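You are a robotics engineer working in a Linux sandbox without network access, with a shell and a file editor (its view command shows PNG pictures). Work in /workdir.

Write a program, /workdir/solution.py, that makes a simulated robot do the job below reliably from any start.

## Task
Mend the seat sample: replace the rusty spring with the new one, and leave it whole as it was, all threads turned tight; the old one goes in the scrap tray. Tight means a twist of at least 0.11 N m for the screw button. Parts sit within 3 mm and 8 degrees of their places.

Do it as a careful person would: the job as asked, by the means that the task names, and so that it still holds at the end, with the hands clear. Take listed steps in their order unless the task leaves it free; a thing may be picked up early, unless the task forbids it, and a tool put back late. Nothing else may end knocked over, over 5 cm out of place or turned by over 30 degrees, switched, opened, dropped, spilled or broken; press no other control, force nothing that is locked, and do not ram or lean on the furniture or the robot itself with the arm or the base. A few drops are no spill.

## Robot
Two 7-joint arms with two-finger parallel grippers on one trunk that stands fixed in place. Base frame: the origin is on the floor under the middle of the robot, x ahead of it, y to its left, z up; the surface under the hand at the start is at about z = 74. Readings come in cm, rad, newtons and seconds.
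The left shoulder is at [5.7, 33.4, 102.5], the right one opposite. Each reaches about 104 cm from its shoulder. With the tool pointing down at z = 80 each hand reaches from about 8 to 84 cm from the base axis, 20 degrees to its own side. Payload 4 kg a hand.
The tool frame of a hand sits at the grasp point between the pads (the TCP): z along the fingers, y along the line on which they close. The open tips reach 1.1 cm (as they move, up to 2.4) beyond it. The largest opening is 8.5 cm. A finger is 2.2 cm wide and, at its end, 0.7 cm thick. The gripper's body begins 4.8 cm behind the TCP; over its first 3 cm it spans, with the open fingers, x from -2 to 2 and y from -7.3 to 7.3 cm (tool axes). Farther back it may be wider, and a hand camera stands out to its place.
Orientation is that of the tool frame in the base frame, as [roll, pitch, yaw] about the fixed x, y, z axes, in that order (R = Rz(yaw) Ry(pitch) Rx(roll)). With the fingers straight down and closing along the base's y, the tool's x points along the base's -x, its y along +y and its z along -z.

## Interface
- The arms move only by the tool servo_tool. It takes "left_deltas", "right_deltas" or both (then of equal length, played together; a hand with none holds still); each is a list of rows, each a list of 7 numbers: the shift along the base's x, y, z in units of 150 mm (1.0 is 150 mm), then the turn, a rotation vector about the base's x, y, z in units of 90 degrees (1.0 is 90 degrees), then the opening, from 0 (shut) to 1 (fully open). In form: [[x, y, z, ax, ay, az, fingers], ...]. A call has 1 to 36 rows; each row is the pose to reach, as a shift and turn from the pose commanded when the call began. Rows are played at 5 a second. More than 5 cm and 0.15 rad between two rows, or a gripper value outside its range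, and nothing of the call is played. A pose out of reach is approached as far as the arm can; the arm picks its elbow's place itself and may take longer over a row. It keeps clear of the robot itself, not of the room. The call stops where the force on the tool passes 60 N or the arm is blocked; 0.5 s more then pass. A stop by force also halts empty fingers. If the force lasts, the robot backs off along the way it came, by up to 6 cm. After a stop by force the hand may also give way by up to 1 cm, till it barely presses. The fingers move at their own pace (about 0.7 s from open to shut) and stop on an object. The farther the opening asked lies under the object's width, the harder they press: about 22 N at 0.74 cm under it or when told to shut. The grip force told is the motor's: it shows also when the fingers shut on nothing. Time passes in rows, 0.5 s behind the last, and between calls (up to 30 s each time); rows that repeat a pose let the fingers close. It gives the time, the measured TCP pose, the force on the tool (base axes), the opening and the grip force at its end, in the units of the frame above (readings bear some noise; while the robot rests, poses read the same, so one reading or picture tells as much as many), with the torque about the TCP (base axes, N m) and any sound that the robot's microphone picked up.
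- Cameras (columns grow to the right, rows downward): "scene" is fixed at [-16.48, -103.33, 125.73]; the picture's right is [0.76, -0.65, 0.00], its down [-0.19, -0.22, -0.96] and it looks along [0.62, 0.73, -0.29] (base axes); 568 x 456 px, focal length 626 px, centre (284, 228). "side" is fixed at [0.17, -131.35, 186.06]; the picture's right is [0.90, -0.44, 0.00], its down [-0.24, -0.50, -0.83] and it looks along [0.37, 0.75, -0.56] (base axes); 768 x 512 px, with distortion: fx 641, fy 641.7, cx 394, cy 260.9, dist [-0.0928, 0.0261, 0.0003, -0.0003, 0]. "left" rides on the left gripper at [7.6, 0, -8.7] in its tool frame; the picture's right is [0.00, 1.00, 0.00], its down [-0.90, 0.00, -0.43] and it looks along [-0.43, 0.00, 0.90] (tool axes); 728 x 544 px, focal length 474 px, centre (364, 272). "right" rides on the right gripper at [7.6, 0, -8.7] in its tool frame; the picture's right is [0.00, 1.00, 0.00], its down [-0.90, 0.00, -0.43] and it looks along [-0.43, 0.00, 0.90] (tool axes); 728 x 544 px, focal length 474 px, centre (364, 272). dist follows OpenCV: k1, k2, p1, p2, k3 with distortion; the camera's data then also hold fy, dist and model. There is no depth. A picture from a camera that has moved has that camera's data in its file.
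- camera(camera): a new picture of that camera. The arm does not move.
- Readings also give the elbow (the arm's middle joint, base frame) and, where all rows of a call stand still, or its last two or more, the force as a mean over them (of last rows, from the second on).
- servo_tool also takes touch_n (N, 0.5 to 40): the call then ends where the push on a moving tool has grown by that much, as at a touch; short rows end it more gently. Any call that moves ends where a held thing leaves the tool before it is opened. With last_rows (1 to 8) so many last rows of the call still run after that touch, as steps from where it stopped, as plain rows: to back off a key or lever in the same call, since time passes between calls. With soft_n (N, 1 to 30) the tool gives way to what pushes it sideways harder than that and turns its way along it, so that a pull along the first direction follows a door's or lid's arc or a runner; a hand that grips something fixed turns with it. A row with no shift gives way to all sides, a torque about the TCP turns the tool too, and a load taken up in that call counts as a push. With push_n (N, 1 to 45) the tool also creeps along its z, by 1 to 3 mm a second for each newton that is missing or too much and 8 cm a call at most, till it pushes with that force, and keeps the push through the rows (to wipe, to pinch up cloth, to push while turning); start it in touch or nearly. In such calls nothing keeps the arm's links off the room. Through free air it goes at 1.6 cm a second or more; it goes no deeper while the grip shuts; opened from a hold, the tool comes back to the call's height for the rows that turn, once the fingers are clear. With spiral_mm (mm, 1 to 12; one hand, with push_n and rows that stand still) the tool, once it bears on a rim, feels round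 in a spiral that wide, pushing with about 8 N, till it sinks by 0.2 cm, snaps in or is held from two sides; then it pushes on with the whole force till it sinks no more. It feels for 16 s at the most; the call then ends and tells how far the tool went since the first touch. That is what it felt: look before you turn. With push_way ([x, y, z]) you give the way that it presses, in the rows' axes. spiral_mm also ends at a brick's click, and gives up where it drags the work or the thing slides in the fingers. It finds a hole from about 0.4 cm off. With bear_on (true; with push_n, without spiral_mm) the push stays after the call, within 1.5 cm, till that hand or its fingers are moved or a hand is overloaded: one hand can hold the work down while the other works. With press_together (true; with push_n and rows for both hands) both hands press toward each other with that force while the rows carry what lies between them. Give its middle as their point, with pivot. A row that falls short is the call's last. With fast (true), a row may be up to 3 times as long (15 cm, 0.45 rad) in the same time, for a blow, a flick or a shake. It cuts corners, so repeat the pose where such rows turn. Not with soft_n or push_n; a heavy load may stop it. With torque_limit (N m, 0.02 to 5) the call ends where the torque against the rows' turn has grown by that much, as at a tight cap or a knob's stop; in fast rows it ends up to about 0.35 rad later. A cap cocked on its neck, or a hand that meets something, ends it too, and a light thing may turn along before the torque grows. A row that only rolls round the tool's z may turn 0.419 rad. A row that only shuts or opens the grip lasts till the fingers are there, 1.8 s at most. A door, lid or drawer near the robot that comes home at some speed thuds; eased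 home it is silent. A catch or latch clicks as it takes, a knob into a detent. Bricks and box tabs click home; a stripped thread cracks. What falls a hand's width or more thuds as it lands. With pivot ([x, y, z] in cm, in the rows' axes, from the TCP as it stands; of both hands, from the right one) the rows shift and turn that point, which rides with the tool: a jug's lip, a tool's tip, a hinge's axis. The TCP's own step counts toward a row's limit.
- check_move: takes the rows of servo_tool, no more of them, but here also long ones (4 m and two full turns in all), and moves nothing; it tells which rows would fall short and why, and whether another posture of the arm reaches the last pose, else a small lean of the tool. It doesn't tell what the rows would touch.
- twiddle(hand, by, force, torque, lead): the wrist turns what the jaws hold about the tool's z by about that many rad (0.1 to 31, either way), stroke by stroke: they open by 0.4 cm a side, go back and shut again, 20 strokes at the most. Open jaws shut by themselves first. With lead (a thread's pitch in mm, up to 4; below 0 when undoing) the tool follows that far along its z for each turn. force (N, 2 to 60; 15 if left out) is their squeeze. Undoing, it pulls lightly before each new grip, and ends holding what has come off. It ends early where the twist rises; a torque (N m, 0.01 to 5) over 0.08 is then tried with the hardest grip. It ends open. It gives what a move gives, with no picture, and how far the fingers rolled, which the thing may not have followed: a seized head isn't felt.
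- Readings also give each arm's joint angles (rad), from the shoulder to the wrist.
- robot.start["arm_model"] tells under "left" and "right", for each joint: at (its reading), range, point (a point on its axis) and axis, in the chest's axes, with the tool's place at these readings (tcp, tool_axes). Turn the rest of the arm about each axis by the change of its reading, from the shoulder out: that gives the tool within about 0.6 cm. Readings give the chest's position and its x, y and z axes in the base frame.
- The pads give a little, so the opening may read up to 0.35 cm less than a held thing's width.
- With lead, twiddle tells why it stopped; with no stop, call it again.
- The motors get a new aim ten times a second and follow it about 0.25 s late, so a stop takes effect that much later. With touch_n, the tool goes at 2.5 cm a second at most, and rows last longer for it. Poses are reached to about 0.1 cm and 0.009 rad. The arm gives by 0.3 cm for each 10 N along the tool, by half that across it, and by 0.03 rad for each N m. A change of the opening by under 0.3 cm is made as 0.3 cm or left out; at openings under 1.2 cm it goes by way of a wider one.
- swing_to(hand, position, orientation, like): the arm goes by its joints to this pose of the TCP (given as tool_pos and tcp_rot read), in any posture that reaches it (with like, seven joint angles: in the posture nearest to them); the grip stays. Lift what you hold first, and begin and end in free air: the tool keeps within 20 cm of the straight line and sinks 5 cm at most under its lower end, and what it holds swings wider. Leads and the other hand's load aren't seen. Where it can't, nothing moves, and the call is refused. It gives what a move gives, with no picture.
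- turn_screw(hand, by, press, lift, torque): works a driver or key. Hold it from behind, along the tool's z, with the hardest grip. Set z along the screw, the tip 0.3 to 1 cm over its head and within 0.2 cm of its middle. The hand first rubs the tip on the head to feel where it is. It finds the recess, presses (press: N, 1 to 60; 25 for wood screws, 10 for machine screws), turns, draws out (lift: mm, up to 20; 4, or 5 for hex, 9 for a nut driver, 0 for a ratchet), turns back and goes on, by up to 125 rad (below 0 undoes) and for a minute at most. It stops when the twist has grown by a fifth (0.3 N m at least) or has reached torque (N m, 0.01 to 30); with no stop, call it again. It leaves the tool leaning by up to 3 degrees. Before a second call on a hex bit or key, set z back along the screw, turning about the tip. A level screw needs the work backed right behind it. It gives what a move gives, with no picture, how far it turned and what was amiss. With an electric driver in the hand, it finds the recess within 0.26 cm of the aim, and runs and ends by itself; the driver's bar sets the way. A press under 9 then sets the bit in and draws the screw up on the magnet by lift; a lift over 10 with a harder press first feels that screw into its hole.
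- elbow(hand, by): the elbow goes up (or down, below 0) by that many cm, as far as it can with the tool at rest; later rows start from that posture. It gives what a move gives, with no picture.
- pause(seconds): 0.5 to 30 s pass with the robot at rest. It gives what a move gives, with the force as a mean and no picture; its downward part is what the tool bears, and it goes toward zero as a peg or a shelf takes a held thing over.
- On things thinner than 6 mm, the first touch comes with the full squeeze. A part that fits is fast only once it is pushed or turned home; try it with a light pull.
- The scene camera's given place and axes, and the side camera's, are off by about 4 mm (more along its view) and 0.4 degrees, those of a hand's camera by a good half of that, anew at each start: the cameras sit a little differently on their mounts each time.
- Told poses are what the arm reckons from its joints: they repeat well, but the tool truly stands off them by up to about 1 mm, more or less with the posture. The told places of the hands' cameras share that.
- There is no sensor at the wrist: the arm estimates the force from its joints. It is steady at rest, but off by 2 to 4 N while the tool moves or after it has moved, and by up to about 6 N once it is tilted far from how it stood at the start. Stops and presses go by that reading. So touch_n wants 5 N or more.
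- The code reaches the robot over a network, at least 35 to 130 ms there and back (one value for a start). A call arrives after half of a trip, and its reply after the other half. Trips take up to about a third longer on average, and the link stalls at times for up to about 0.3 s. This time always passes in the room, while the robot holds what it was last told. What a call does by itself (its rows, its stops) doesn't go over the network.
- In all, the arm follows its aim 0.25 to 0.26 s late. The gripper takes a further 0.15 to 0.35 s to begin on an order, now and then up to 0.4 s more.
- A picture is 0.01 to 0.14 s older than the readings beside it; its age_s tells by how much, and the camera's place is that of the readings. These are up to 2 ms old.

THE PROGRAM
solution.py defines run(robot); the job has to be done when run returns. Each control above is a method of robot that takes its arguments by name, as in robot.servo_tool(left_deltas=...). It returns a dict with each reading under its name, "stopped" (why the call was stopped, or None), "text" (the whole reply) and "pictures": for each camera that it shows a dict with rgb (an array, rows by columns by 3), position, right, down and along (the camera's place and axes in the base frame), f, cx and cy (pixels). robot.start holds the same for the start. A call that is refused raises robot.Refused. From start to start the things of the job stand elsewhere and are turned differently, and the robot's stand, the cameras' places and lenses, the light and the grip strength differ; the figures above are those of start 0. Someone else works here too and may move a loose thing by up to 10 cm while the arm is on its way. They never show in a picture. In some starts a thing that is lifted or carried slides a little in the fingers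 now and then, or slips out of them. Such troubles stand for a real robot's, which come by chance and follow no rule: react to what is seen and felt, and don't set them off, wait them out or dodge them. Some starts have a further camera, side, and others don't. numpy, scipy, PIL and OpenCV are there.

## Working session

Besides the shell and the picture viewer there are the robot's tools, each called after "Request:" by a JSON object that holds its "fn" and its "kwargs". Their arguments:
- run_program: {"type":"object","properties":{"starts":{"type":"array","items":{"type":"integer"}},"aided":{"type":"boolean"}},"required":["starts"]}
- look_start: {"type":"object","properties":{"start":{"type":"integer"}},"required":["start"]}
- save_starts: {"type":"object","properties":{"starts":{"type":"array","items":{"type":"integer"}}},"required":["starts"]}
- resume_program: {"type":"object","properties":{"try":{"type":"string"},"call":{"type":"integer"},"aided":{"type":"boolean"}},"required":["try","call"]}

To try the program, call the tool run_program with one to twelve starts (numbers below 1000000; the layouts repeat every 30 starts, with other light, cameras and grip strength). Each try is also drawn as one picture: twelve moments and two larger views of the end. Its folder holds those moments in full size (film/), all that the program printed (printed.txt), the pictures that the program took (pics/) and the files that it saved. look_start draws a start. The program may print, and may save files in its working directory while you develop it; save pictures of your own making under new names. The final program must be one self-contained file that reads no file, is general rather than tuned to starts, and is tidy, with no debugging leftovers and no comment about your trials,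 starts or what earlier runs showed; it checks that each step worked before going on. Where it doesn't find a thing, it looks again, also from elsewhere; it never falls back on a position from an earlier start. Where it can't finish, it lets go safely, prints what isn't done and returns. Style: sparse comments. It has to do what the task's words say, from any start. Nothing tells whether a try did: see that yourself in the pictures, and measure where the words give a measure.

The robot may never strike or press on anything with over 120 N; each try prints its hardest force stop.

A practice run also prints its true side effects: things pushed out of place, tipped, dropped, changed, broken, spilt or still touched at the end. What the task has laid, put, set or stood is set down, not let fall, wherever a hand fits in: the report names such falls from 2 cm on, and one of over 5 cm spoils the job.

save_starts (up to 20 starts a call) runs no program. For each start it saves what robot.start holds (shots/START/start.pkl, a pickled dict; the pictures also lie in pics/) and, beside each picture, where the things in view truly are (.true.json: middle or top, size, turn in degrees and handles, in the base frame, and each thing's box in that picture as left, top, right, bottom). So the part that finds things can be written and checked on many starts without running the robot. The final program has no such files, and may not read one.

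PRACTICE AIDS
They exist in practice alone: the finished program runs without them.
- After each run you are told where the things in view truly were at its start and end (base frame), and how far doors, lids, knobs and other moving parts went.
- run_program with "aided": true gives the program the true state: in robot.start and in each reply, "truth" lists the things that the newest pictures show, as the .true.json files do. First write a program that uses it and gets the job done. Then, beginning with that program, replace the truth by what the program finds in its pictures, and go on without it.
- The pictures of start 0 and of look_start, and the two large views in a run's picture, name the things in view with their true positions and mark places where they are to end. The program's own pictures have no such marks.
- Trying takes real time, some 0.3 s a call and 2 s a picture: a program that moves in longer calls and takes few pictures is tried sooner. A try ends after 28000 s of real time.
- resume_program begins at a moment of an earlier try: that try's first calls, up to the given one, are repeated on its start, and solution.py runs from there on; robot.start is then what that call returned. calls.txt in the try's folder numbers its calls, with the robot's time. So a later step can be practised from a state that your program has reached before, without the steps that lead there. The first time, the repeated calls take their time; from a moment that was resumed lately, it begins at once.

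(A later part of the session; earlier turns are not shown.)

```bash
cd /workdir && cat src/c_parts.py src/d_map.py
```

```text
# Straight edges of the fully open finger on the tool's +y side.
FINGER_EDGES = [
    ((-0.6, 4.25, 1.203), (0.6, 4.25, 1.203), "dark"),
    ((-1.084, 4.25, -2.2), (-1.084, 4.25, 0.4), "dark"),
    ((1.122, 4.377, 0.4), (1.122, 4.377, -2.5), "dark"),
    ((1.122, 4.89, -2.5), (1.122, 4.89, -0.6), "dark"),
    ((1.122, 4.28, 0.82), (1.122, 4.8, 0.82), None),
    ((1.122, 4.4, -2.549), (1.122, 4.8, -2.549), "dark"),
]
HELD = 1e-4


def finger_model(view, pose):
    return [trace(view, pose, np.array([a, b][::side]) * (1, side, 1), 3.0, inside)
            for side in (1, -1) for a, b, inside in FINGER_EDGES]


def find_mount(view):
    """How the camera must be moved on the hand for the open fingers to appear where they are."""
    edges = [e for e in finger_model(view, view.tool) if e.inside]
    points = np.concatenate([e.points for e in edges])[::2]
    normals = np.concatenate([e.in_picture(view, view.tool)[1] for e in edges])[::2]
    brightness = cv2.GaussianBlur(np.log(view.rgb.sum(2) + 10), (0, 0), 1.5)
    shifts = box(*[np.arange(-0.8, 0.81, 0.08)] * 3)
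    uv = view.project(view.tool(points + shifts[:, None]))
    contrast = sample(brightness, uv + 2 * normals) - sample(brightness, uv - 2 * normals)
    start = view.tool * Pose(shifts[np.argmax(np.clip(contrast, -0.3, 0.3).sum(1))])
    spread = (0.3, 0.3, 0.3, 0.005, 0.005, 0.005, 0.001)
    fingers = fit([view], start, finger_model, spread, (5, 3, 2), masked=False)
    return fingers.pose.inverse() * view.tool if fingers.match > 0.75 else None


class Part:
    """A loose thing. grip is the TCP in its frame; wide and tight are the openings to take it with."""

    reaches, least_match, peek = (20, 10, 5, 3, 2), 0.6, 10 * UP

    def __init__(self, name, colour, solid, grip=(0, 0, 0), wide=0.0, tight=0.0):
        self.name, self.colour, self.solid = name, colour, solid
        self.grip, self.wide, self.tight = np.array(grip, float), wide, tight
        self.height = solid[:, 2].max()
        self.pinch = self.height / 2 * UP
        self.pose = None

    def model(self, view, pose):
        return [silhouette(view, pose, self.solid, self.colour)]

    def headings(self):
        return np.radians(np.arange(0, 180, 5))

    def fit_resting(self, views, start, sink=HELD, pitch=HELD):
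        return fit(views, start, self.model, (1.0, 1.0, sink, HELD, pitch, 0.1, HELD), self.reaches)

    def fit_between(self, view):
        return self.fit_resting([view], self.pose)


class Tray(Part):
    reaches, least_match, floor = (20, 10, 5, 3), 0.4, 0.4

    def __init__(self):
        corners = box((-4.1, 4.1), (-5.3, 5.3), (0,))[:, None] + lathe([(0, 1.15), (2.7, 1.15)], 16)
        super().__init__("scrap tray", "red", corners.reshape(-1, 3))


class Round(Part):
    def headings(self):
        return [0.0]

    def grips(self):
        return [pointing_down(self.grip, h) for h in np.radians(np.arange(0, 360, 10))]

    def fit_resting(self, views, start, sink=HELD, pitch=HELD):
        return fit(views, start, self.model, (1.0, 1.0, sink, pitch, pitch, HELD, HELD), self.reaches)

    def slips(self):
        leans = [(0, 0.3, 0), (0, -0.3, 0)] + list(lathe([(0, 0.55)], 8))
        return ([Pose((shift, 0, 0)) for shift in (0.7, -0.7, 1.5, -1.5)]
                + [leaning(self.pinch, lean) + (shift, 0, 0) for shift in (0, 0.8, -0.8) for lean in leans])

    def fit_held(self, view, start, opening):
        """The outline shows a lean only roughly, so a small one is taken for none."""
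        fits = [fit([view], start, self.model, (0.5, 0.05, 0.3, lean / 2, lean, HELD, HELD), (32,) + self.reaches,
                    self.pinch) for lean in (HELD, 0.15)]
        lean = np.linalg.norm(turn_vector(fits[1].pose.R @ start.R.T))
        return fits[1] if lean > 0.05 and fits[1].match > fits[0].match else fits[0]


class Spring(Round):
    reaches, least_match = (20, 10, 6, 4), 0.68

    def __init__(self, name, colour):
        profile = [(5.85 * t, 2.07 + 0.395 * np.sin(np.pi * t) ** 0.64) for t in np.linspace(0, 1, 11)]
        super().__init__(name, colour, lathe(profile), (0, 0, 3.8), 6.8, 4.2)


class Button(Round):
    def __init__(self, name, end):
        dome = [(1.72 - 0.715 * t * t, 1.55 * t) for t in (1, 0.92, 0.8, 0.6, 0.4, 0.2)]
        super().__init__(name, "yellow", lathe([(0, 1.55)] + dome), (0, 0, 2.65), 4.6, 2.2)
        self.end = end


class Pad(Part):
    """Held lightly by its middle: a hard squeeze narrows the holes, and a tilted pad wedges on the rods."""

    width, peek = 5.45, np.array([7.0, 0.0, 12.5])

    def __init__(self, name, colour, level, height, rounding=0.03):
        super().__init__(name, colour, rounded_box(29.6, self.width, height, rounding), (0, 0, 2.35), 7.0, 4.7)
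        self.level = level

    def grips(self):
        return [pointing_down(self.grip, 0.0)]

    def fit_resting(self, views, start, sink=HELD, pitch=HELD):
        spread = (1.0, 1.0, sink, HELD, pitch, 0.1, 0.01 if sink == HELD else HELD)
        return fit(views, start, self.model, spread, self.reaches)

    def fit_between(self, view):
        return fit([view], self.pose, self.model, (HELD, 1.0, HELD, HELD, HELD, 0.1, 0.02), self.reaches)

    def slips(self):
        return [leaning(self.pinch, (0, sign * angle, 0)) + sign * rise * UP for sign in (1, -1)
                for angle, rise in [(0, 0.5), (0.08, 0), (0.2, 0), (0, 1.0), (0.35, 0)]]

    def fit_held(self, view, start, opening):
        spread = (HELD, 0.1, 0.5, 0.005, 0.1, 0.02, 0.002)
        return fit([view], start, self.model, spread, (32,) + self.reaches, self.pinch,
                   min(1.0, (opening - 0.05) / self.width))


# The sample, in a frame on the table under its middle.
ROD_AT, ROD_SHOULDER, ROD_TOP = 12.8, 18.2, 19.4
SLAT_TOP, PEG_TOP, COVER_TOP = 6.2, 7.1, 18.6
SLOTS = (-8.1, -2.7, 2.7, 8.1)
PITCH, THREAD_TURNS = 0.1, 6.1
BOARD = box((-18, 18), (-5, 5), (0, 2.6))
SLAT = box((-14.8, 14.8), (-2.75, 2.75), (0, SLAT_TOP))
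BLOCKS = [box((x - 1.9, x + 1.9), (-2.75, 2.75), (SLAT_TOP, 12.2)) for x in (ROD_AT, -ROD_AT)]
ROD = lathe([(0, 0.35), (ROD_TOP, 0.35)], 8)


def block_model(view, pose):
    return [silhouette(view, pose, block, "green") for block in BLOCKS]


def find_rod(view, guess, covered):
    """The foot of the rod that stands within 3 mm of the guess: where its tip's outline has the most contrast."""
    tip = lathe([(COVER_TOP if covered else 18.25, 0.315), (19.0, 0.325), (19.3, 0.2)], 24)
    edges = silhouette(view, Pose(guess), tip, None, 1.5)
    normals = edges.in_picture(view, Pose(guess))[1]
    feet = guess + box(*[np.arange(-0.3, 0.31, 0.01)] * 2, (0,))
    uv, image = view.project(feet[:, None] + edges.points), np.sqrt(view.rgb)
    contrast = np.linalg.norm(sample(image, uv + 1.2 * normals) - sample(image, uv - 1.2 * normals), axis=2)
    return feet[np.argmax(np.sqrt(contrast).sum(1))]

CELL, CORNER, HIGHEST = 0.5, np.array([15.0, -70.0]), 30
CELLS = CORNER + CELL * np.stack(np.mgrid[:180, :300], -1)


def from_above(view, image, z):
    return sample(image, view.project(np.dstack([CELLS, np.full(CELLS.shape[:2], z)])))


def disc(radius):
    return cv2.getStructuringElement(cv2.MORPH_ELLIPSE, (2 * int(radius / CELL) + 1,) * 2)


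def footprint(points, corner=CORNER, shape=CELLS.shape[:2]):
    cells = np.round(16 * (points[:, :2] - corner)[:, ::-1] / CELL).astype(np.int32)
    return cv2.fillConvexPoly(np.zeros(shape, np.uint8), cv2.convexHull(cells), 1, shift=4)


def distances(blocked):
    return (cv2.distanceTransform((~blocked).astype(np.uint8), cv2.DIST_L2, 5) - 0.5) * CELL


def cell_index(points):
    cells = np.round((points[..., :2] - CORNER) / CELL).astype(int)
    return tuple(np.clip(cells[..., k], 0, CELLS.shape[k] - 1) for k in (0, 1))


def likely_places(views, part, level, count=4):
    """Where the part's colour, seen from above, has the part's shape and something else around it."""
    z = level + part.height / 2
    seen = sum(from_above(view, view.open, z) for view in views)
    votes = sum(from_above(view, view.open * (2 * view.mask(part.colour) - 1), z) for view in views)
    votes /= np.maximum(seen, 1)
    half = int(np.abs(part.solid[:, :2]).max() / CELL) + 12
    headings, scores = part.headings(), []
    for heading in headings:
        inner = footprint(upright((0, 0, 0), heading)(part.solid), -half * CELL, (2 * half + 1,) * 2)
        ring = cv2.dilate(inner, disc(2.5)) - cv2.dilate(inner, disc(1.0))
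        scores.append(cv2.filter2D(votes, -1, inner / inner.sum() - 0.6 * ring / ring.sum(),
                                   borderType=cv2.BORDER_CONSTANT))
    scores, places = np.array(scores), []
    while len(places) < count and scores.max() > 0.5:
        k, i, j = np.unravel_index(np.argmax(scores), scores.shape)
        places.append(upright((*CELLS[i, j], level), headings[k]))
        scores[:, np.linalg.norm(CELLS - CELLS[i, j], axis=2) < 4] = 0
    return places


def hand_points(opening):
    """Points on the underside of the hand, in the tool frame."""
    tip, inner = finger_reach(opening), opening / 2
    half = np.concatenate([
        box((-1.1, 1.1), (inner, inner + 0.75), (tip,)),
        box((-0.7, 0.7), (inner + 1.6,), (tip - 1.2,)),
        box((-2, 2), (inner + 1.0, inner + 2.8), (tip - 3.5,)),
        box((-2, 2), (0, 2.5, 5, 7.3), (-4.8,)),
        box((-4.2, 4.2), (0, 2.5), (-7.5,)),
        box((-10.3, -8, -5.5, 5.5, 8, 10.3), (0, 2.3), (-6.8,)),
        box((-8, -4, 4, 8), (4.8,), (-13.5,)),
    ])
    return np.concatenate([half, half * (1, -1, 1)])


class Table:
    """What stands on the table, as a bound on the height over each cell: wherever
    a camera has seen bare wood, its line of sight was free."""

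    def __init__(self):
        self.top = 74.0
        self.heights = np.full(CELLS.shape[:2], float(HIGHEST + 1))

    def carve(self, view):
        wood = cv2.morphologyEx(view.mask("wood"), cv2.MORPH_CLOSE, np.ones((5, 5))) * view.open
        for height in range(HIGHEST + 1):
            free = from_above(view, wood, self.top + height) > 0.5
            self.heights[free] = np.minimum(self.heights[free], height)

    def forget(self, points):
        """Takes a thing off the map because it is kept track of by itself."""
        self.heights[cv2.dilate(footprint(points), disc(2.0)) > 0] = 0

    def room(self, solids):
        bare = cv2.morphologyEx((self.heights == 0).astype(np.uint8), cv2.MORPH_OPEN, disc(1.5))
        _, labels, stats, _ = cv2.connectedComponentsWithStats(bare)
        bare = labels == 1 + np.argmax(np.r_[stats[1:, cv2.CC_STAT_AREA], 0])
        before_edge = (np.cumsum(bare, axis=0) == 0) & (bare.sum(0) > 20)
        heights = np.where(before_edge, 0, self.heights)
        for points in solids:
            heights = np.maximum(heights, footprint(points) * (points[:, 2].max() - self.top))
        return Room(self.top, bare & (heights == 0), heights)


class Room:
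    def __init__(self, top, bare, heights):
        self.top = top
        self.to_clutter = distances(~bare)
        self.to_taller = np.array([distances(heights > max(level - 0.3, 0.3)) for level in range(HIGHEST + 1)])

    def on_table(self, points):
        """How far sets of points lie inside the bare part of the table."""
        return self.to_clutter[cell_index(points)].min(-1)

    def around(self, points):
        """How far sets of points lie from anything that reaches up to them."""
        levels = np.clip(points[..., 2] - self.top, 0, HIGHEST).astype(int)
        return self.to_taller[(levels, *cell_index(points))].min(-1)
```

```bash
cd /workdir && cat src/e_arm.py
```

```text
class Setback(Exception):
    """A step went wrong; it may work when it is tried again."""


ARM_SPAN, HAND_LENGTH, WRIST_RANGE = 72.7, 31.0, 2.8
FULLY_OPEN, GUARD = 8.5, 12.0


class Arm:
    def __init__(self, robot, name, readings):
        self.robot, self.name, self.readings = robot, name, readings
        self.side = 1 if name == "left" else -1
        chest = Pose(readings["chest position"], np.transpose(readings["chest axes"]))
        self.shoulder = chest(readings["arm_model"][name]["point"][1])
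        self.opening = min(self.width, FULLY_OPEN)
        self.mount, self.wood = None, None
        self.load, self.hold = None, None
        self.aim = self.pose

    def read(self, key):
        return self.readings[f"{self.name}_{key}"]

    @property
    def width(self):
        return self.read("gripper_width")

    @property
    def pose(self):
        return Pose(self.read("tool_pos"), Rotation.from_euler("xyz", self.read("tcp_rot")).as_matrix())

    @property
    def heading(self):
        """The tool's heading, counted so that it does not wrap within the wrist's range."""
        rough = self.bearing(self.pose.p) - self.side * self.read("joint angles")[6]
        return rough + wrap(self.pose.heading - rough)

    def bearing(self, p):
        return np.arctan2(p[..., 1] - self.shoulder[1], p[..., 0] - self.shoulder[0])

    def slack(self, p):
        """How much reach is left with the tool pointing down at p."""
        return ARM_SPAN - np.linalg.norm(p + HAND_LENGTH * UP - self.shoulder, axis=-1)

    def reaches(self, p, heading):
        return (self.slack(p) > 0) & (np.abs(wrap(heading - self.bearing(p))) < WRIST_RANGE)

    def drawn_in(self, p):
        """The nearest point at the same height that the tool can reach."""
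        out = (p - self.shoulder) * (1, 1, 0)
        most = np.sqrt(ARM_SPAN ** 2 - (p[2] + HAND_LENGTH - self.shoulder[2]) ** 2)
        return p - out * max(0, 1 - most / np.linalg.norm(out))

    def lowered(self, p):
        """The highest point at or under p that the tool can reach."""
        out = min(np.linalg.norm((p - self.shoulder)[:2]), ARM_SPAN)
        most = self.shoulder[2] - HAND_LENGTH + np.sqrt(ARM_SPAN ** 2 - out ** 2)
        return np.r_[p[:2], min(p[2], most)]

    def call(self, control, **arguments):
        reply = getattr(self.robot, control)(**arguments)
        self.readings.update(reply)
        if control == "twiddle":
            self.aim = self.pose
        return reply

    def track_aim(self, shift, vector, stopped):
        """Keeps the commanded pose, which is steadier than the measured one but must not drift from it."""
        aim, now = Pose(self.aim.p + shift, turn(vector) @ self.aim.R), self.pose
        offset, lean = now.p - aim.p, turn_vector(now.R @ aim.R.T)
        share = 1.0 if stopped or np.linalg.norm(offset) > 0.25 or np.linalg.norm(lean) > 0.02 else 0.3
        self.aim = Pose(aim.p + share * offset, turn(share * lean) @ aim.R)

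    def play(self, steps, **options):
        """Plays (shift, turn vector) pairs from the pose now commanded. True if it ran to the end."""
        rows = [[*map(float, np.r_[np.divide(shift, 15), np.divide(vector, np.pi / 2)]), self.opening / FULLY_OPEN]
                for shift, vector in steps]
        reply = self.call("servo_tool", **{f"{self.name}_deltas": rows}, **options)
        self.track_aim(*steps[-1], reply["stopped"])
        if self.load and self.read("gripper_force") < 0.3 and self.width < self.opening + 0.04:
            self.lose_load()
        return not reply["stopped"]

    def lose_load(self):
        part, self.load = self.load, None
        raise Setback(f"the {part.name} is not in the hand")

    def follow(self, poses, **options):
        return self.play([(pose.p - self.aim.p, turn_vector(pose.R @ self.aim.R.T)) for pose in poses], **options)

    def shift(self, shift, **options):
        return self.play([(shift, np.zeros(3))], **options)

    def swivel(self):
        """The elbow's angle and distance outward from the upright plane through shoulder and wrist."""
        to_wrist = self.pose((0, 0, -HAND_LENGTH)) - self.shoulder
        across = np.cross(UP, to_wrist) / np.linalg.norm(to_wrist[:2])
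        top = np.cross(to_wrist, across) / np.linalg.norm(to_wrist)
        elbow = self.read("elbow") - self.shoulder
        return self.side * np.arctan2(elbow @ across, elbow @ top), self.side * elbow @ across

    def free_roll(self, way):
        """The elbow swings along with a roll; this much roll keeps it from swinging out into the room."""
        return 2 * np.pi if self.side * way > 0 else max(1.1, 1.1 - 5 * self.swivel()[0])

    def mind_elbow(self, inward=np.pi):
        angle, distance = self.swivel()
        if distance > 3 or angle < -inward:
            self.call("elbow", hand=self.name, by=30)

    def twist(self, angle, rise=0.0, **options):
        """Rolls about the upright and rises meanwhile. True if it ran to the end."""
        left = 1.0
        while left * abs(angle) > 0.01:
            share = min(left, self.free_roll(angle) / abs(angle))
            count = int(share * abs(angle) / 0.41) + 1
            if not self.play([(rise * t * UP, angle * t * UP) for t in share * ramp(count)], **options):
                return False
            left -= share
            self.mind_elbow()
        return True

    def go(self, goal, step=3.5, heading=None, **options):
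        """Moves in a straight line, turning to the given heading if any. True if it got there."""
        start, first = self.aim, self.heading + wrap(self.aim.heading - self.heading)
        sweep = wrap(goal.heading - first) if heading is None else heading - first
        lean = turn_vector(start.R.T @ turn(-sweep * UP) @ goal.R)
        count = 1 + int(max(np.linalg.norm(goal.p - start.p) / step, (abs(sweep) + np.linalg.norm(lean)) / 0.125))
        poses = [Pose(start.p + t * (goal.p - start.p), turn(t * sweep * UP) @ start.R @ turn(t * lean))
                 for t in ramp(count)]
        while poses:
            rows = int(min(36, count * min(2.8, self.free_roll(sweep)) / max(abs(sweep), 0.01)))
            if not self.follow(poses[:rows], **options):
                return False
            poses = poses[rows:]
            if heading is not None:
                self.mind_elbow(inward=0.6)
        return True

    def reach(self, goal, **options):
        """Like go, for moves that must not meet anything."""
        if not (self.go(goal, **options) or self.go(goal, **options)):
            raise Setback(f"the {self.name} hand met something on its way")

    def keep_elbow_up(self, outward=3.0, inward=12.0):
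        bearing = self.bearing(self.pose.p)
        aside = self.side * (self.read("elbow") - self.shoulder) @ (-np.sin(bearing), np.cos(bearing), 0)
        if not -inward < aside < outward:
            self.call("elbow", hand=self.name, by=30)

    def rise(self, height):
        here = self.pose
        if here.p[2] < height - 0.5:
            above = np.r_[here.p[:2], height]
            for p in (self.lowered(above), self.drawn_in(above)):
                if p[2] > self.pose.p[2] + 0.3:
                    self.reach(Pose(p, here.R))

    def travel(self, goal, height):
        """Goes up to the height, across, and down to the goal."""
        heading = self.bearing(goal.p) + np.clip(wrap(goal.heading - self.bearing(goal.p)), -2.9, 2.9)
        if np.linalg.norm((goal.p - self.pose.p)[:2]) < 0.6 and abs(heading - self.heading) < 0.03:
            return self.reach(goal)
        goal = Pose(goal.p, turn((heading - goal.heading) * UP) @ goal.R)
        above = np.r_[goal.p[:2], max(height, goal.p[2])]
        self.rise(height)
        self.reach(Pose(self.drawn_in(above), goal.R), heading=heading)
        for p in (self.lowered(above), goal.p):
            if self.pose.p[2] > p[2] + 0.3 and self.slack(p) > -0.1:
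                self.reach(Pose(p, goal.R))

    def fingers(self, opening):
        if abs(opening - self.opening) > 0.05:
            self.opening = opening
            self.shift(np.zeros(3))

    def let_go(self, opening):
        self.load = None
        self.fingers(opening)

    def take(self, part, grip):
        """Shuts the fingers on the part; grip is the tool's pose in the part's frame."""
        self.fingers(part.tight)
        for _ in range(6):
            if not isinstance(part, Pad) or self.grips_calmly():
                break
            self.fingers(part.width + 0.5)
            self.fingers(part.tight)
        self.load = part
        self.hold = (grip if isinstance(part, Pad) else pointing_down(grip.p, 0.0)).inverse()

    def grips_calmly(self):
        """Foam can flutter between the fingers, and then they do not carry it."""
        calm, widths, forces = zip(*[(self.shift(np.zeros(3)), self.width, self.read("gripper_force"))
                                     for _ in range(4)][1:])
        return all(calm) and np.ptp(widths) < 0.1 and min(forces) > max(1.2, 0.5 * max(forces))

    def look(self, past_load=True):
        reply = self.call("camera", camera=self.name)
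        picture = reply["pictures"][self.name]
        if self.mount is None:
            axes = np.transpose([picture[key] for key in ("right", "down", "along")])
            self.mount = self.pose.inverse() * Pose(picture["position"], axes)
            self.wood = table_colour(picture["rgb"])
        view = View(picture, self.pose, self.width, self.mount, self.wood)
        if self.load and past_load:
            view.hide((self.pose * self.hold)(self.load.solid))
        return view

    def see_hold(self):
        """Sees how the load sits in the fingers now. Returns the view, or None if that stays unclear."""
        view, part = self.look(past_load=False), self.load
        best = part.fit_held(view, view.tool * self.hold, self.width)
        for slip in part.slips():
            if best.match > 0.72:
                break
            slipped = part.fit_held(view, view.tool * self.hold * slip, self.width)
            if slipped.match > max(0.72, best.match + 0.15):
                best = slipped
        if best.match > 0.45:
            self.hold = view.tool.inverse() * best.pose
            return view

    def check_hold(self):
        view = self.see_hold()
        if not view:
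            raise Setback(f"the {self.load.name} does not sit right in the hand")
        return view

    def tool_for(self, pose):
        """The tool pose that puts the load at this pose."""
        return pose * self.hold.inverse()

    def tool_over(self, pose):
        """Like tool_for, but higher by as much as the fingers would stand out below the load."""
        tool = self.tool_for(pose)
        return tool + max(0.0, pose.p[2] + 0.08 - tool(hand_points(self.width))[:, 2].min()) * UP

    def tug(self):
        """Pulls lightly upward and back. True if what the fingers grip held fast."""
        before = self.pose.p[2]
        self.shift(0.3 * UP)
        fast = self.pose.p[2] - before < 0.17
        self.shift(-0.3 * UP)
        return fast
```

```bash
cd /workdir && cat src/f_job.py
```

```text
CRUISE, PEEK, STRIDE, TRIES = 25.5, 10.0, 0.9, 6
PAST_SHOULDER = ROD_SHOULDER - 0.45
# Places to look from: arm, shift from the sample along the base's x and y, height over the table, heading.
LOOKOUTS = [(0, -4, 14, 33, 1.57), (0, -15, -4, 36, 1.57), (0, -16, 20, 36, 2.6), (0, -3, 22, 31, -1.57),
            (1, -16, -24, 36, -2.6), (1, -6, -18, 32, -1.57)]


def wiggle(count, clock=itertools.count()):
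    """Steps from 0 to 1, each with a small shift that over time covers the cube from -1 to 1."""
    for t in ramp(count):
        yield t, min(1.0, 8 * t, 8 * (1 - t)) * np.sin(next(clock) * np.array([0.43, 1.26, 0.77]))


def circling(pose, drop, radius, count):
    """Poses that sink while they circle, to find a way past an edge."""
    return [pose + (*min(1.0, 6 * (1 - t)) * radius * np.array([np.cos(k), np.sin(k)]), -drop * t)
            for k, t in enumerate(ramp(count))]


def hole_heights(pose):
    return pose(box((ROD_AT, -ROD_AT), (0,), (0,)))[:, 2]


def stages(start, end):
    return list(np.linspace(start, end, 1 + int(np.ceil(abs(end - start) / STRIDE)))[1:])


class Job:
    def __init__(self, robot):
        readings = dict(robot.start)
        self.arms = self.left, self.right = Arm(robot, "left", readings), Arm(robot, "right", readings)
        self.table = Table()
        self.pads = [Pad("felt pad", "grey", 12.2, 1.2), Pad("firm foam pad", "blue", 13.4, 1.8),
                     Pad("soft foam pad", "pink", 15.2, 1.6), Pad("cover pad", "yellow", 16.8, 1.8, 0.56)]
        self.buttons = [Button("right button", -1), Button("left button", 1)]
        self.rusty, self.spring = Spring("rusty spring", "rust"), Spring("new spring", "grey")
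        self.tray = Tray()
        self.parts = self.pads + self.buttons + [self.rusty, self.spring, self.tray]
        self.fitted = self.pads + self.buttons + [self.rusty]
        self.sample, self.slot, self.stack = None, None, None

    def steps(self):
        steps = [("look the job over", self.survey, ())]
        steps += [(f"take off the {part.name}", self.remove_button, (part,)) for part in self.buttons]
        steps += [(f"take off the {part.name}", self.remove_pad, (part,)) for part in self.pads[::-1]]
        steps += [("scrap the rusty spring", self.scrap_rusty, ()), ("fit the new spring", self.fit_spring, ())]
        steps += [(f"put back the {part.name}", self.fit_pad, (part,)) for part in self.pads]
        steps += [(f"screw on the {part.name}", self.fit_button, (part,)) for part in self.buttons[::-1]]
        return steps

    def work(self):
        steps = self.steps()
        while steps and self.persist(*steps[0]):
            steps.pop(0)
        self.withdraw()
        if steps:
            print("Not done:", "; ".join(title for title, _, _ in steps))

    def persist(self, title, step, arguments):
        for _ in range(TRIES):
            try:
                self.free_hands()
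                step(*arguments)
                return True
            except (Setback, self.left.robot.Refused) as trouble:
                print(f"Trying to {title}: {trouble}")
        return False

    # Getting about

    def height(self, over_table):
        return self.table.top + over_table

    def travel(self, arm, goal):
        for other in self.arms:
            if other is not arm:
                self.rest(other)
        arm.travel(goal, self.height(CRUISE))

    def rest(self, arm):
        place = arm.shoulder + (30, -arm.side, 8)
        if np.linalg.norm(arm.pose.p - place) > 3:
            heading = np.clip(arm.heading, -2.6, 2.6)
            arm.travel(pointing_down(place, heading), self.height(CRUISE))

    def parking(self, arm, part):
        if isinstance(part, Pad):
            return self.stack + (COVER_TOP - part.level - part.height) * UP
        reserved = [self.stack(box((-15, 15), (-4, 4), (0, 7)))]
        return self.free_spot(arm, part, arm.pose.p, reserved)

    def free_hands(self):
        for arm in self.arms:
            part = arm.load
            if part in self.fitted:
                pose = arm.pose * arm.hold
                if not isinstance(part, Pad):
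                    self.settle(arm, pose)
                elif hole_heights(pose).max() < self.height(ROD_SHOULDER - 0.3):
                    self.settle(arm, self.sample + part.level * UP)
                else:
                    self.draw_off(part)
            if arm.load:
                self.set_down(arm, self.parking(arm, part))

    def withdraw(self):
        for step in (self.free_hands, self.free_hands, lambda: self.rest(self.left), lambda: self.rest(self.right)):
            try:
                step()
            except (Setback, self.left.robot.Refused) as trouble:
                print(f"Withdrawing: {trouble}")

    # Looking

    def calibrate(self, arm):
        arm.fingers(FULLY_OPEN)
        arm.mind_elbow(inward=0.3)
        for shift in (-3 * UP, (-5, 0, 6), (0, 4 * arm.side, 0)):
            correction = find_mount(arm.look())
            if correction:
                arm.mount = correction * arm.mount
                return arm.look()
            arm.reach(arm.pose + shift)
        raise Setback(f"the {arm.name} camera does not show the fingers clearly")

    def lookouts(self, centre):
        for k, x, y, z, heading in LOOKOUTS:
            arm = self.arms[k]
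            self.travel(arm, pointing_down(arm.drawn_in(np.r_[centre[:2] + (x, y), self.height(z)]), heading))
            view = arm.look()
            self.table.carve(view)
            yield view

    def taken(self, part, pose):
        """Whether a look-alike that is accounted for stands at this pose."""
        others = [p.pose.p for p in self.parts if p is not part and p.pose and type(p) is type(part) is Button]
        if part is self.spring:
            others = [self.sample((x, 0, 0)) for x in SLOTS if x != self.slot]
            if (np.abs(self.sample.inverse()(pose.p)) < (19, 6, 1)).all():
                return True
        return any(np.linalg.norm((pose.p - p)[:2]) < 2 for p in others)

    def recognise(self, views, part, levels=(0.0,), sink=HELD):
        """Finds the part where it was thought to be or else anywhere at these levels over the table."""
        def starts():
            if part.pose:
                yield part.pose
            for level in levels:
                yield from likely_places(views, part, self.height(level))

        best = None
        for start in starts():
            heading = part.pose.heading if part.pose else np.pi / 2
            if isinstance(part, Round):
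                start = upright(start.p, heading)
            elif np.cos(start.heading - heading) < 0:
                start = start * upright((0, 0, 0), np.pi)
            found = part.fit_resting(views, start, sink)
            if found.sure > (best.sure if best else part.least_match) and found.seen > 0.4 \
                    and not self.taken(part, found.pose):
                best = found
                if best.sure > 0.8:
                    break
        if best:
            part.pose = best.pose
        return best is not None

    def search(self, part, levels=(0.0,), sink=HELD):
        centre = self.sample.p if self.sample else np.array([60.0, 10.0])
        if not any(self.recognise([view], part, levels, sink) for view in self.lookouts(centre)):
            raise Setback(f"the {part.name} is nowhere to be seen")

    def top_pad(self):
        return ([None] + [pad for pad in self.pads if pad in self.fitted])[-1]

    def place_sample(self, pose):
        self.sample = upright(np.r_[pose.p[:2], self.table.top], pose.heading)
        for part in self.fitted:
            if isinstance(part, Pad):
                part.pose = self.sample + part.level * UP
            elif isinstance(part, Button):
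                part.pose = self.sample * Pose((part.end * ROD_AT, 0, COVER_TOP))
            elif self.slot is not None:
                part.pose = self.sample * Pose((self.slot, 0, SLAT_TOP))

    def search_top(self, pad, sink):
        try:
            self.search(pad, (pad.level,), sink)
        except Setback:
            if not any(button in self.fitted for button in self.buttons):
                self.fitted.remove(pad)
                pad.pose = None
            raise

    def hangs(self, view, pad):
        """Whether the pad is stuck on the rods above its seat; if so, its pose is noted."""
        if any(button in self.fitted for button in self.buttons):
            return False
        best = Fit(None)
        for level in np.arange(pad.level, ROD_TOP + 1, 1.5):
            found = pad.fit_resting([view], self.sample + level * UP, sink=0.7, pitch=0.06)
            best = max(best, found, key=lambda f: f.sure)
            if best.sure > 0.8:
                break
        if best.sure > 0.6 and hole_heights(best.pose).max() > self.height(pad.level + 0.6):
            pad.pose = best.pose
            return True
        return False

    def inspect(self, sink=HELD):
        """Looks along the sample from above and finds it anew, by its rods if they are bare."""
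        pad = self.top_pad()
        for _ in range(3):
            before = self.sample
            self.travel(self.left, before * pointing_down((6.5, 0, 31.5), 0.0))
            view = self.left.look()
            if pad:
                if not (self.hangs(view, pad) or self.recognise([view], pad, (pad.level,), sink)):
                    self.search_top(pad, sink)
                outline = pad.pose
            else:
                blocks = fit([view], before, block_model, (1, 1, 0.05, HELD, HELD, 0.05, HELD), (30, 15, 8, 4, 3))
                if blocks.match < 0.4:
                    raise Setback("the edge blocks are not where they were")
                outline = blocks.pose
            self.place_sample(outline)
            if np.linalg.norm(self.sample.p - before.p) < 1.5:
                break
        if not any(button in self.fitted for button in self.buttons):
            self.sight_rods()
        if pad:
            pad.pose = outline
        return view

    def sight_rods(self):
        """Places the sample by a close look at each of its bare rods."""
        arm, feet = self.left, []
        arm.fingers(max(arm.opening, self.pads[0].wide))
        for end in (1, -1):
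            tool = self.sample * pointing_down((end * (ROD_AT - 4.2), 0, ROD_TOP + 1.4), 0.0)
            arm.reach(Pose(arm.drawn_in(tool.p), tool.R))
            feet.append(find_rod(arm.look(), self.sample((end * ROD_AT, 0, 0)), self.pads[-1] in self.fitted))
        self.place_sample(upright(feet[0], np.arctan2(*(feet[0] - feet[1])[1::-1])) * Pose((-ROD_AT, 0, 0)))

    def survey(self):
        views = [self.calibrate(arm) for arm in self.arms]
        cover = self.pads[-1]
        if not self.recognise(views, cover, (cover.level,), sink=0.5):
            self.search(cover, (cover.level,), sink=0.5)
        self.table.top = cover.pose.p[2] - cover.level
        self.place_sample(cover.pose)
        views.append(self.inspect(sink=0.5))
        self.table.top = cover.pose.p[2] - cover.level
        self.place_sample(cover.pose)
        for view in views:
            self.table.carve(view)
        for part in (self.spring, self.tray):
            if not any(self.recognise([view], part) for view in views):
                self.search(part)
        for points in (self.sample(BOARD), self.spring.pose(self.spring.solid), self.tray.pose(self.tray.solid)):
            self.table.forget(points)
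        self.feel_table()
        self.stack = self.free_spot(self.left, cover, self.sample.p)

    def feel_table(self):
        """Touches a bare spot with the shut fingers to learn the table's height."""
        arm = self.left
        spot = self.free_spot(arm, self.buttons[1], self.sample.p)
        arm.fingers(0.0)
        self.travel(arm, spot * pointing_down((0, 0, finger_reach(0) + 2.5), 0.0))
        arm.go(arm.pose + -4 * UP, step=0.15, touch_n=6)
        felt = arm.pose.p[2] - finger_reach(0)
        arm.reach(arm.pose + 6 * UP)
        arm.fingers(FULLY_OPEN)
        if abs(felt - self.table.top) > 1.2:
            raise Setback("the table was not felt where it was seen")
        for part in self.parts:
            part.pose = part.pose and part.pose + (felt - self.table.top) * UP
        self.table.top = felt
        self.place_sample(self.sample)

    # Planning

    def room(self, without, reserved=()):
        fixed = [BOARD, SLAT] + BLOCKS + [ROD + (x, 0, 0) for x in (ROD_AT, -ROD_AT)]
        fixed += [self.spring.solid + (x, 0, SLAT_TOP) for x in SLOTS if x != self.slot]
        loose = [part.pose(part.solid) for part in self.parts if part.pose and part is not without]
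        return self.table.room([self.sample(solid) for solid in fixed] + loose + list(reserved))

    def free_spot(self, arm, part, near, reserved=()):
        """A place on the table, close to near, with room for the part and for the hand."""
        room = self.room(part, reserved)
        places = CELLS[::2, ::2][room.to_clutter[::2, ::2] > 2]
        places = np.c_[places, np.full(len(places), self.table.top)]
        if isinstance(part, Pad):
            headings = self.sample.heading - np.radians(np.arange(-15, 106, 15))
            rim = box(np.linspace(-14.8, 14.8, 15), (-2.75, 2.75), (0,))
        else:
            headings, rim = np.radians(np.arange(-150, 181, 30)), lathe([(0, part.solid[:, 0].max())], 12)
        best, best_score = None, -np.inf
        for heading in headings:
            laid = upright((0, 0, 0), heading)
            tool = laid * pointing_down(part.grip, 0.0)
            gap = room.on_table(places[:, None] + laid(rim))
            hand = room.around(places[:, None] + tool(hand_points(part.wide)))
            score = (2 * np.sqrt(np.clip(gap, 0, 5)) + 1.5 * np.minimum(hand, 2.5) - 0.2 * abs(heading - arm.heading)
                     - 0.04 * np.linalg.norm((places - near)[:, :2], axis=1))
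            score[(gap < 0.7) | (hand < 0.7) | ~arm.reaches(places + tool.p + 1.5 * PEEK * UP, heading)] = -np.inf
            if len(score) and score.max() > best_score:
                best, best_score = laid + places[np.argmax(score)], score.max()
        if best is None:
            raise Setback(f"there is no room to put the {part.name} down")
        return best

    def in_row(self, pose):
        return (np.abs(self.sample.inverse()(pose.p) - SLAT_TOP * UP) < (10, 1, 1.5)).all()

    def best_grip(self, arm, part, pose):
        """The grip on the part at this pose that leaves the hand the most room."""
        room, points = self.room(part), hand_points(part.wide)
        if self.in_row(pose):
            return pose.inverse() * pointing_down(pose(part.grip), self.sample.heading)
        scores = {}
        for grip in part.grips():
            tool = pose * grip
            if arm.reaches(tool.p, tool.heading):
                heading = arm.bearing(tool.p) + wrap(tool.heading - arm.bearing(tool.p))
                scores[grip] = min(room.around(tool(points)), 2.5) - 0.2 * abs(heading - arm.heading)
        if not scores:
            raise Setback(f"the {part.name} is out of reach")
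        return max(scores, key=scores.get)

    def arm_for(self, button):
        return max(self.arms, key=lambda arm: arm.slack(self.sample((button.end * ROD_AT, 0, CRUISE))))

    # Handling

    def locate(self, arm, part):
        """Looks at the part from close above, wherever it is now. Returns the grip to take it with."""
        for _ in range(4):
            if part.pose:
                before = part.pose
                grip = self.best_grip(arm, part, before)
                self.travel(arm, before * (grip + part.peek))
                if self.recognise([arm.look()], part, {0.0, before.p[2] - self.table.top}):
                    if np.linalg.norm(part.pose.p - before.p) < 1.5:
                        return grip
                    continue
            self.search(part)
        raise Setback(f"the {part.name} does not stay put")

    def grasp(self, arm, part, grip):
        arm.fingers(part.wide)
        self.travel(arm, part.pose * grip + (part.height + 1.0) * UP)
        arm.reach(part.pose * grip, step=0.5, touch_n=GUARD)
        found = part.fit_between(arm.look())
        if found.match < 0.4 or np.linalg.norm((found.pose * grip).p - arm.pose.p) > 0.7:
            raise Setback(f"the {part.name} is not between the fingers")
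        part.pose = found.pose
        arm.go(part.pose * grip)
        arm.take(part, grip)

    def fetch(self, arm, part):
        self.grasp(arm, part, self.locate(arm, part))
        self.lift(arm)

    def lift(self, arm):
        part = arm.load
        if part in self.fitted:
            self.fitted.remove(part)
        arm.reach(arm.aim + 2 * UP, step=0.5, touch_n=GUARD)

    def set_down(self, arm, goal, hover=2.0):
        part = arm.load
        self.travel(arm, arm.tool_over(goal) + hover * UP)
        arm.see_hold()
        self.settle(arm, goal)
        arm.rise(arm.pose.p[2] + PEEK)
        if isinstance(part, Pad):
            arm.reach(goal * (part.grips()[0] + part.peek))
        if not self.recognise([arm.look()], part, ()) or np.linalg.norm(part.pose.p - goal.p) > 1.5:
            raise Setback(f"the {part.name} is not where it was put")

    def settle(self, arm, pose):
        """Lowers the load until it rests at the pose, lets go and draws back."""
        part, tool = arm.load, arm.tool_over(pose)
        if arm.pose.p[2] > tool.p[2] + 0.6:
            arm.go(tool + 0.4 * UP, step=0.5, touch_n=GUARD)
        arm.go(tool + -0.1 * UP, step=0.15, touch_n=6)
        arm.let_go(part.wide)
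        part.pose = pose
        arm.reach(arm.aim + (part.height + 1.0) * UP)

    # Buttons

    def beside_rod(self, button):
        return self.sample * pointing_down((button.end * ROD_AT, 4.0, CRUISE), -np.pi / 2)

    def sight_rod(self, view, button):
        """Where the button's rod stands, as this camera sees it."""
        cover = self.pads[-1]
        found = cover.fit_resting([view], cover.pose)
        if found.sure < 0.5:
            raise Setback("the sample is not where it was")
        return upright(np.r_[found.pose.p[:2], self.table.top], found.pose.heading)((button.end * ROD_AT, 0, 0))

    def regrip(self, arm, button, rod, turns_left, way):
        """Lets go of the button, rolls back for a full stroke the given way and takes it again."""
        arm.let_go(button.wide)
        arm.twist(arm.bearing(rod) - way * WRIST_RANGE - arm.heading)
        foot = rod + (COVER_TOP + PITCH * np.clip(turns_left, 0, THREAD_TURNS)) * UP
        arm.go(pointing_down(foot + button.grip, arm.heading))
        arm.take(button, pointing_down(button.grip, 0.0))

    def unscrew(self, arm, button):
        self.travel(arm, self.beside_rod(button))
        rod = self.sight_rod(arm.look(), button)
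        grip = pointing_down(rod + COVER_TOP * UP + button.grip, arm.bearing(rod) - WRIST_RANGE)
        arm.fingers(button.wide)
        self.travel(arm, grip + 2.5 * UP)
        arm.reach(grip, step=0.5, touch_n=GUARD)
        turns, stroke = 0.0, WRIST_RANGE / np.pi
        for _ in range(12):
            self.regrip(arm, button, rod, turns, 1)
            arm.twist(2 * WRIST_RANGE, PITCH * np.clip(THREAD_TURNS - turns, 0, stroke))
            turns += stroke
            if not arm.tug():
                return self.lift(arm)
        arm.let_go(button.wide)
        raise Setback(f"the {button.name} does not come off")

    def remove_button(self, button):
        arm = self.arm_for(button)
        if button in self.fitted:
            self.unscrew(arm, button)
        else:
            self.fetch(arm, button)
        self.set_down(arm, self.parking(arm, button))

    def start_thread(self, arm, button):
        """Sets the button on its rod and turns it till the thread holds. Returns the rod and the turns made."""
        for attempt in range(4):
            self.travel(arm, self.beside_rod(button))
            view = arm.check_hold()
            if arm.hold.tilt > 0.04 or abs(arm.hold.p[0]) > 0.2:
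                raise Setback(f"the {button.name} has shifted in the fingers")
            rod = find_rod(view, self.sight_rod(view, button), covered=True)
            seat = upright(rod + (COVER_TOP + PITCH * THREAD_TURNS) * UP, arm.heading)
            arm.reach(arm.tool_for(seat + 1.2 * UP))
            arm.reach(arm.tool_for(seat + 0.4 * UP))
            arm.follow([arm.tool_for(pose) for pose in circling(seat + 0.3 * UP, 0.45, 0.05 * (attempt + 1), 12)])
            if attempt:
                arm.twist(arm.bearing(rod) + WRIST_RANGE - arm.heading)
            angle = arm.bearing(rod) - WRIST_RANGE - arm.heading
            arm.twist(angle, PITCH * angle / (2 * np.pi))
            arm.shift(0.12 * UP)
            if arm.tug():
                return rod, -angle / (2 * np.pi)
        raise Setback(f"the {button.name} does not take the thread")

    def fit_button(self, button):
        arm = self.arm_for(button)
        self.fetch(arm, button)
        rod, turns = self.start_thread(arm, button)
        self.fitted.append(button)
        for _ in range(12):
            self.regrip(arm, button, rod, THREAD_TURNS - turns, -1)
            before, sink = arm.heading, PITCH * np.clip(THREAD_TURNS - turns, 0, WRIST_RANGE / np.pi)
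            ran_on = arm.twist(-2 * WRIST_RANGE, -sink, torque_limit=0.4)
            turns += (before - arm.heading) / (2 * np.pi)
            if turns > THREAD_TURNS + (0.8 if ran_on else -0.5):
                break
        arm.let_go(button.wide)
        arm.twist(arm.bearing(rod) + arm.side * 1.5 - arm.heading)
        arm.go(pointing_down(rod + COVER_TOP * UP + button.grip, arm.heading))
        tight = any(arm.call("twiddle", hand=arm.name, by=6.0, force=25, torque=0.45, lead=1.0)["stopped"]
                    for _ in range(3))
        arm.opening = arm.width
        arm.fingers(button.wide + 0.5)
        arm.rise(self.height(CRUISE))
        self.place_sample(self.sample)
        if not tight:
            raise Setback(f"the {button.name} does not come tight")

    # Pads

    def ease(self, level, size, count):
        """Brings the held pad level and onto the line of the rods at this height, wiggling it on the way."""
        arm, poses = self.left, []
        start = hole_heights(arm.pose * arm.hold) - self.table.top
        for t, (x, y, sway) in wiggle(count):
            near, far = start + t * (level - start)
            pose = self.sample * upright((size * x, size * y, (near + far) / 2), 0.04 * size * sway)
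            poses.append(arm.tool_for(pose * Pose(R=turn((0, (far - near) / (2 * ROD_AT), 0)))))
        arm.follow(poses, touch_n=GUARD)
        arm.see_hold()
        return hole_heights(arm.pose * arm.hold) - self.table.top

    def slide(self, levels):
        """Takes the held pad along the rods from level to level, and works it free where an end lags."""
        arm, pad = self.left, self.left.load
        for level in levels:
            way = np.sign(self.height(level) - hole_heights(arm.pose * arm.hold).mean())
            narrows = way < 0 and level == PAST_SHOULDER
            for size, count in [(0.1, 36), (0.12, 36), (0.14, 36), (0.1, 36)] if narrows else \
                    [(0.0, 3), (0.07, 18), (0.12, 30), (0.2, 36)]:
                if (way * (level - self.ease(level, size, count)) < 0.27).all():
                    break
                slip = way * (arm.hold(pad.pinch)[2] - (pad.grip - pad.pinch)[2])
                if slip > (0.5 if way > 0 else 1.1) or arm.hold.tilt > 0.25:
                    raise Setback(f"the {pad.name} sticks on the rods and slips in the fingers")
            else:
                raise Setback(f"the {pad.name} sticks on the rods")

    def draw_off(self, pad):
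        """Lifts the pad off the rods' tips, levelling it first."""
        for level in (ROD_SHOULDER + 0.4, ROD_TOP + 0.5):
            if hole_heights(self.left.pose * self.left.hold).min() < self.height(level):
                self.ease(level, 0.05, 8)
        self.lift(self.left)

    def grasp_on_rods(self, pad):
        self.inspect()
        self.grasp(self.left, pad, pad.grips()[0])
        return pad.pose.p[2] - self.table.top

    def remove_pad(self, pad):
        if pad in self.fitted:
            self.slide(stages(self.grasp_on_rods(pad), ROD_TOP + 0.5))
            self.lift(self.left)
        else:
            self.fetch(self.left, pad)
        self.set_down(self.left, self.parking(self.left, pad))

    def thread_pad(self, pad):
        """Brings the held pad's holes over the rods' tips and works it down past their shoulders."""
        arm = self.left
        self.travel(arm, arm.tool_for(self.sample + (ROD_TOP + 2.0) * UP))
        arm.check_hold()
        arm.reach(arm.tool_for(self.sample + (ROD_TOP + 0.6) * UP))
        arm.reach(arm.tool_for(self.sample + (ROD_TOP + 0.3) * UP))
        self.fitted.append(pad)
        self.slide([ROD_TOP - 0.5, ROD_SHOULDER + 0.15, PAST_SHOULDER, PAST_SHOULDER - 0.5])
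        return PAST_SHOULDER - 0.5

    def fit_pad(self, pad):
        if pad in self.fitted:
            level = self.grasp_on_rods(pad)
        else:
            self.fetch(self.left, pad)
            level = self.thread_pad(pad)
        lowest = pad.level + self.left.tool_over(self.sample).p[2] - self.left.tool_for(self.sample).p[2]
        self.slide(stages(level, lowest + 0.3) if level > lowest + 0.6 else [])
        self.settle(self.left, self.sample + pad.level * UP)
        self.inspect()
        if hole_heights(pad.pose).max() > self.height(pad.level + 0.3):
            raise Setback(f"the {pad.name} has not gone all the way down")

    # Springs

    def find_rusty(self):
        view = self.inspect()
        tops = [self.sample(box((x - 1, x, x + 1), (-1, 0, 1), (SLAT_TOP + self.rusty.height,))) for x in SLOTS]
        rust = sample(view.mask("rust"), view.project(np.array(tops))).mean(1)
        if rust.max() < 0.4:
            raise Setback("none of the springs looks rusty")
        self.slot = SLOTS[np.argmax(rust)]
        self.place_sample(self.sample)

    def scrap_rusty(self):
        arm = self.left
        if self.rusty in self.fitted:
            self.find_rusty()
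            self.grasp(arm, self.rusty, self.best_grip(arm, self.rusty, self.rusty.pose))
            self.lift(arm)
        else:
            self.fetch(arm, self.rusty)
        for _ in range(3):
            before = self.tray.pose
            grip = self.best_grip(arm, self.rusty, before + 2.5 * UP)
            peek = before * grip * Pose((-4, 0, -PEEK - 3))
            self.travel(arm, Pose(arm.drawn_in(peek.p), peek.R))
            if not self.recognise([arm.look()], self.tray):
                self.search(self.tray)
            if np.linalg.norm(self.tray.pose.p - before.p) < 2:
                break
        self.set_down(arm, upright(self.tray.pose((0, 0, self.tray.floor)), (before * grip).heading), hover=3.5)

    def fit_spring(self):
        arm, spring = self.left, self.spring
        self.fetch(arm, spring)
        seat = self.sample * Pose((self.slot, 0, SLAT_TOP))
        for radius in (0.05, 0.15, 0.25, 0.35):
            self.travel(arm, arm.tool_for(seat + (spring.height + 1) * UP))
            arm.check_hold()
            if arm.hold.tilt > 0.1 or abs(arm.hold.p[0]) > 0.6:
                raise Setback("the new spring has shifted in the fingers")
            arm.reach(arm.tool_for(seat + (PEG_TOP - SLAT_TOP + 0.5) * UP), step=0.5, touch_n=GUARD)
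            arm.follow([arm.tool_for(pose) for pose in circling(seat + 1.1 * UP, 0.5, radius, 14)], touch_n=GUARD)
            arm.go(arm.tool_for(seat + -0.1 * UP), step=0.15, touch_n=6)
            if (arm.pose * arm.hold).p[2] < seat.p[2] + 0.4:
                break
        else:
            raise Setback("the new spring does not go onto its peg")
        self.settle(arm, seat)
        found = spring.fit_resting([self.inspect()], seat)
        if found.match < 0.5 or np.linalg.norm(found.pose.p - self.sample((self.slot, 0, SLAT_TOP))) > 0.3:
            raise Setback("the new spring is not on its peg")
        self.fitted.append(spring)


def run(robot):
    Job(robot).work()
```

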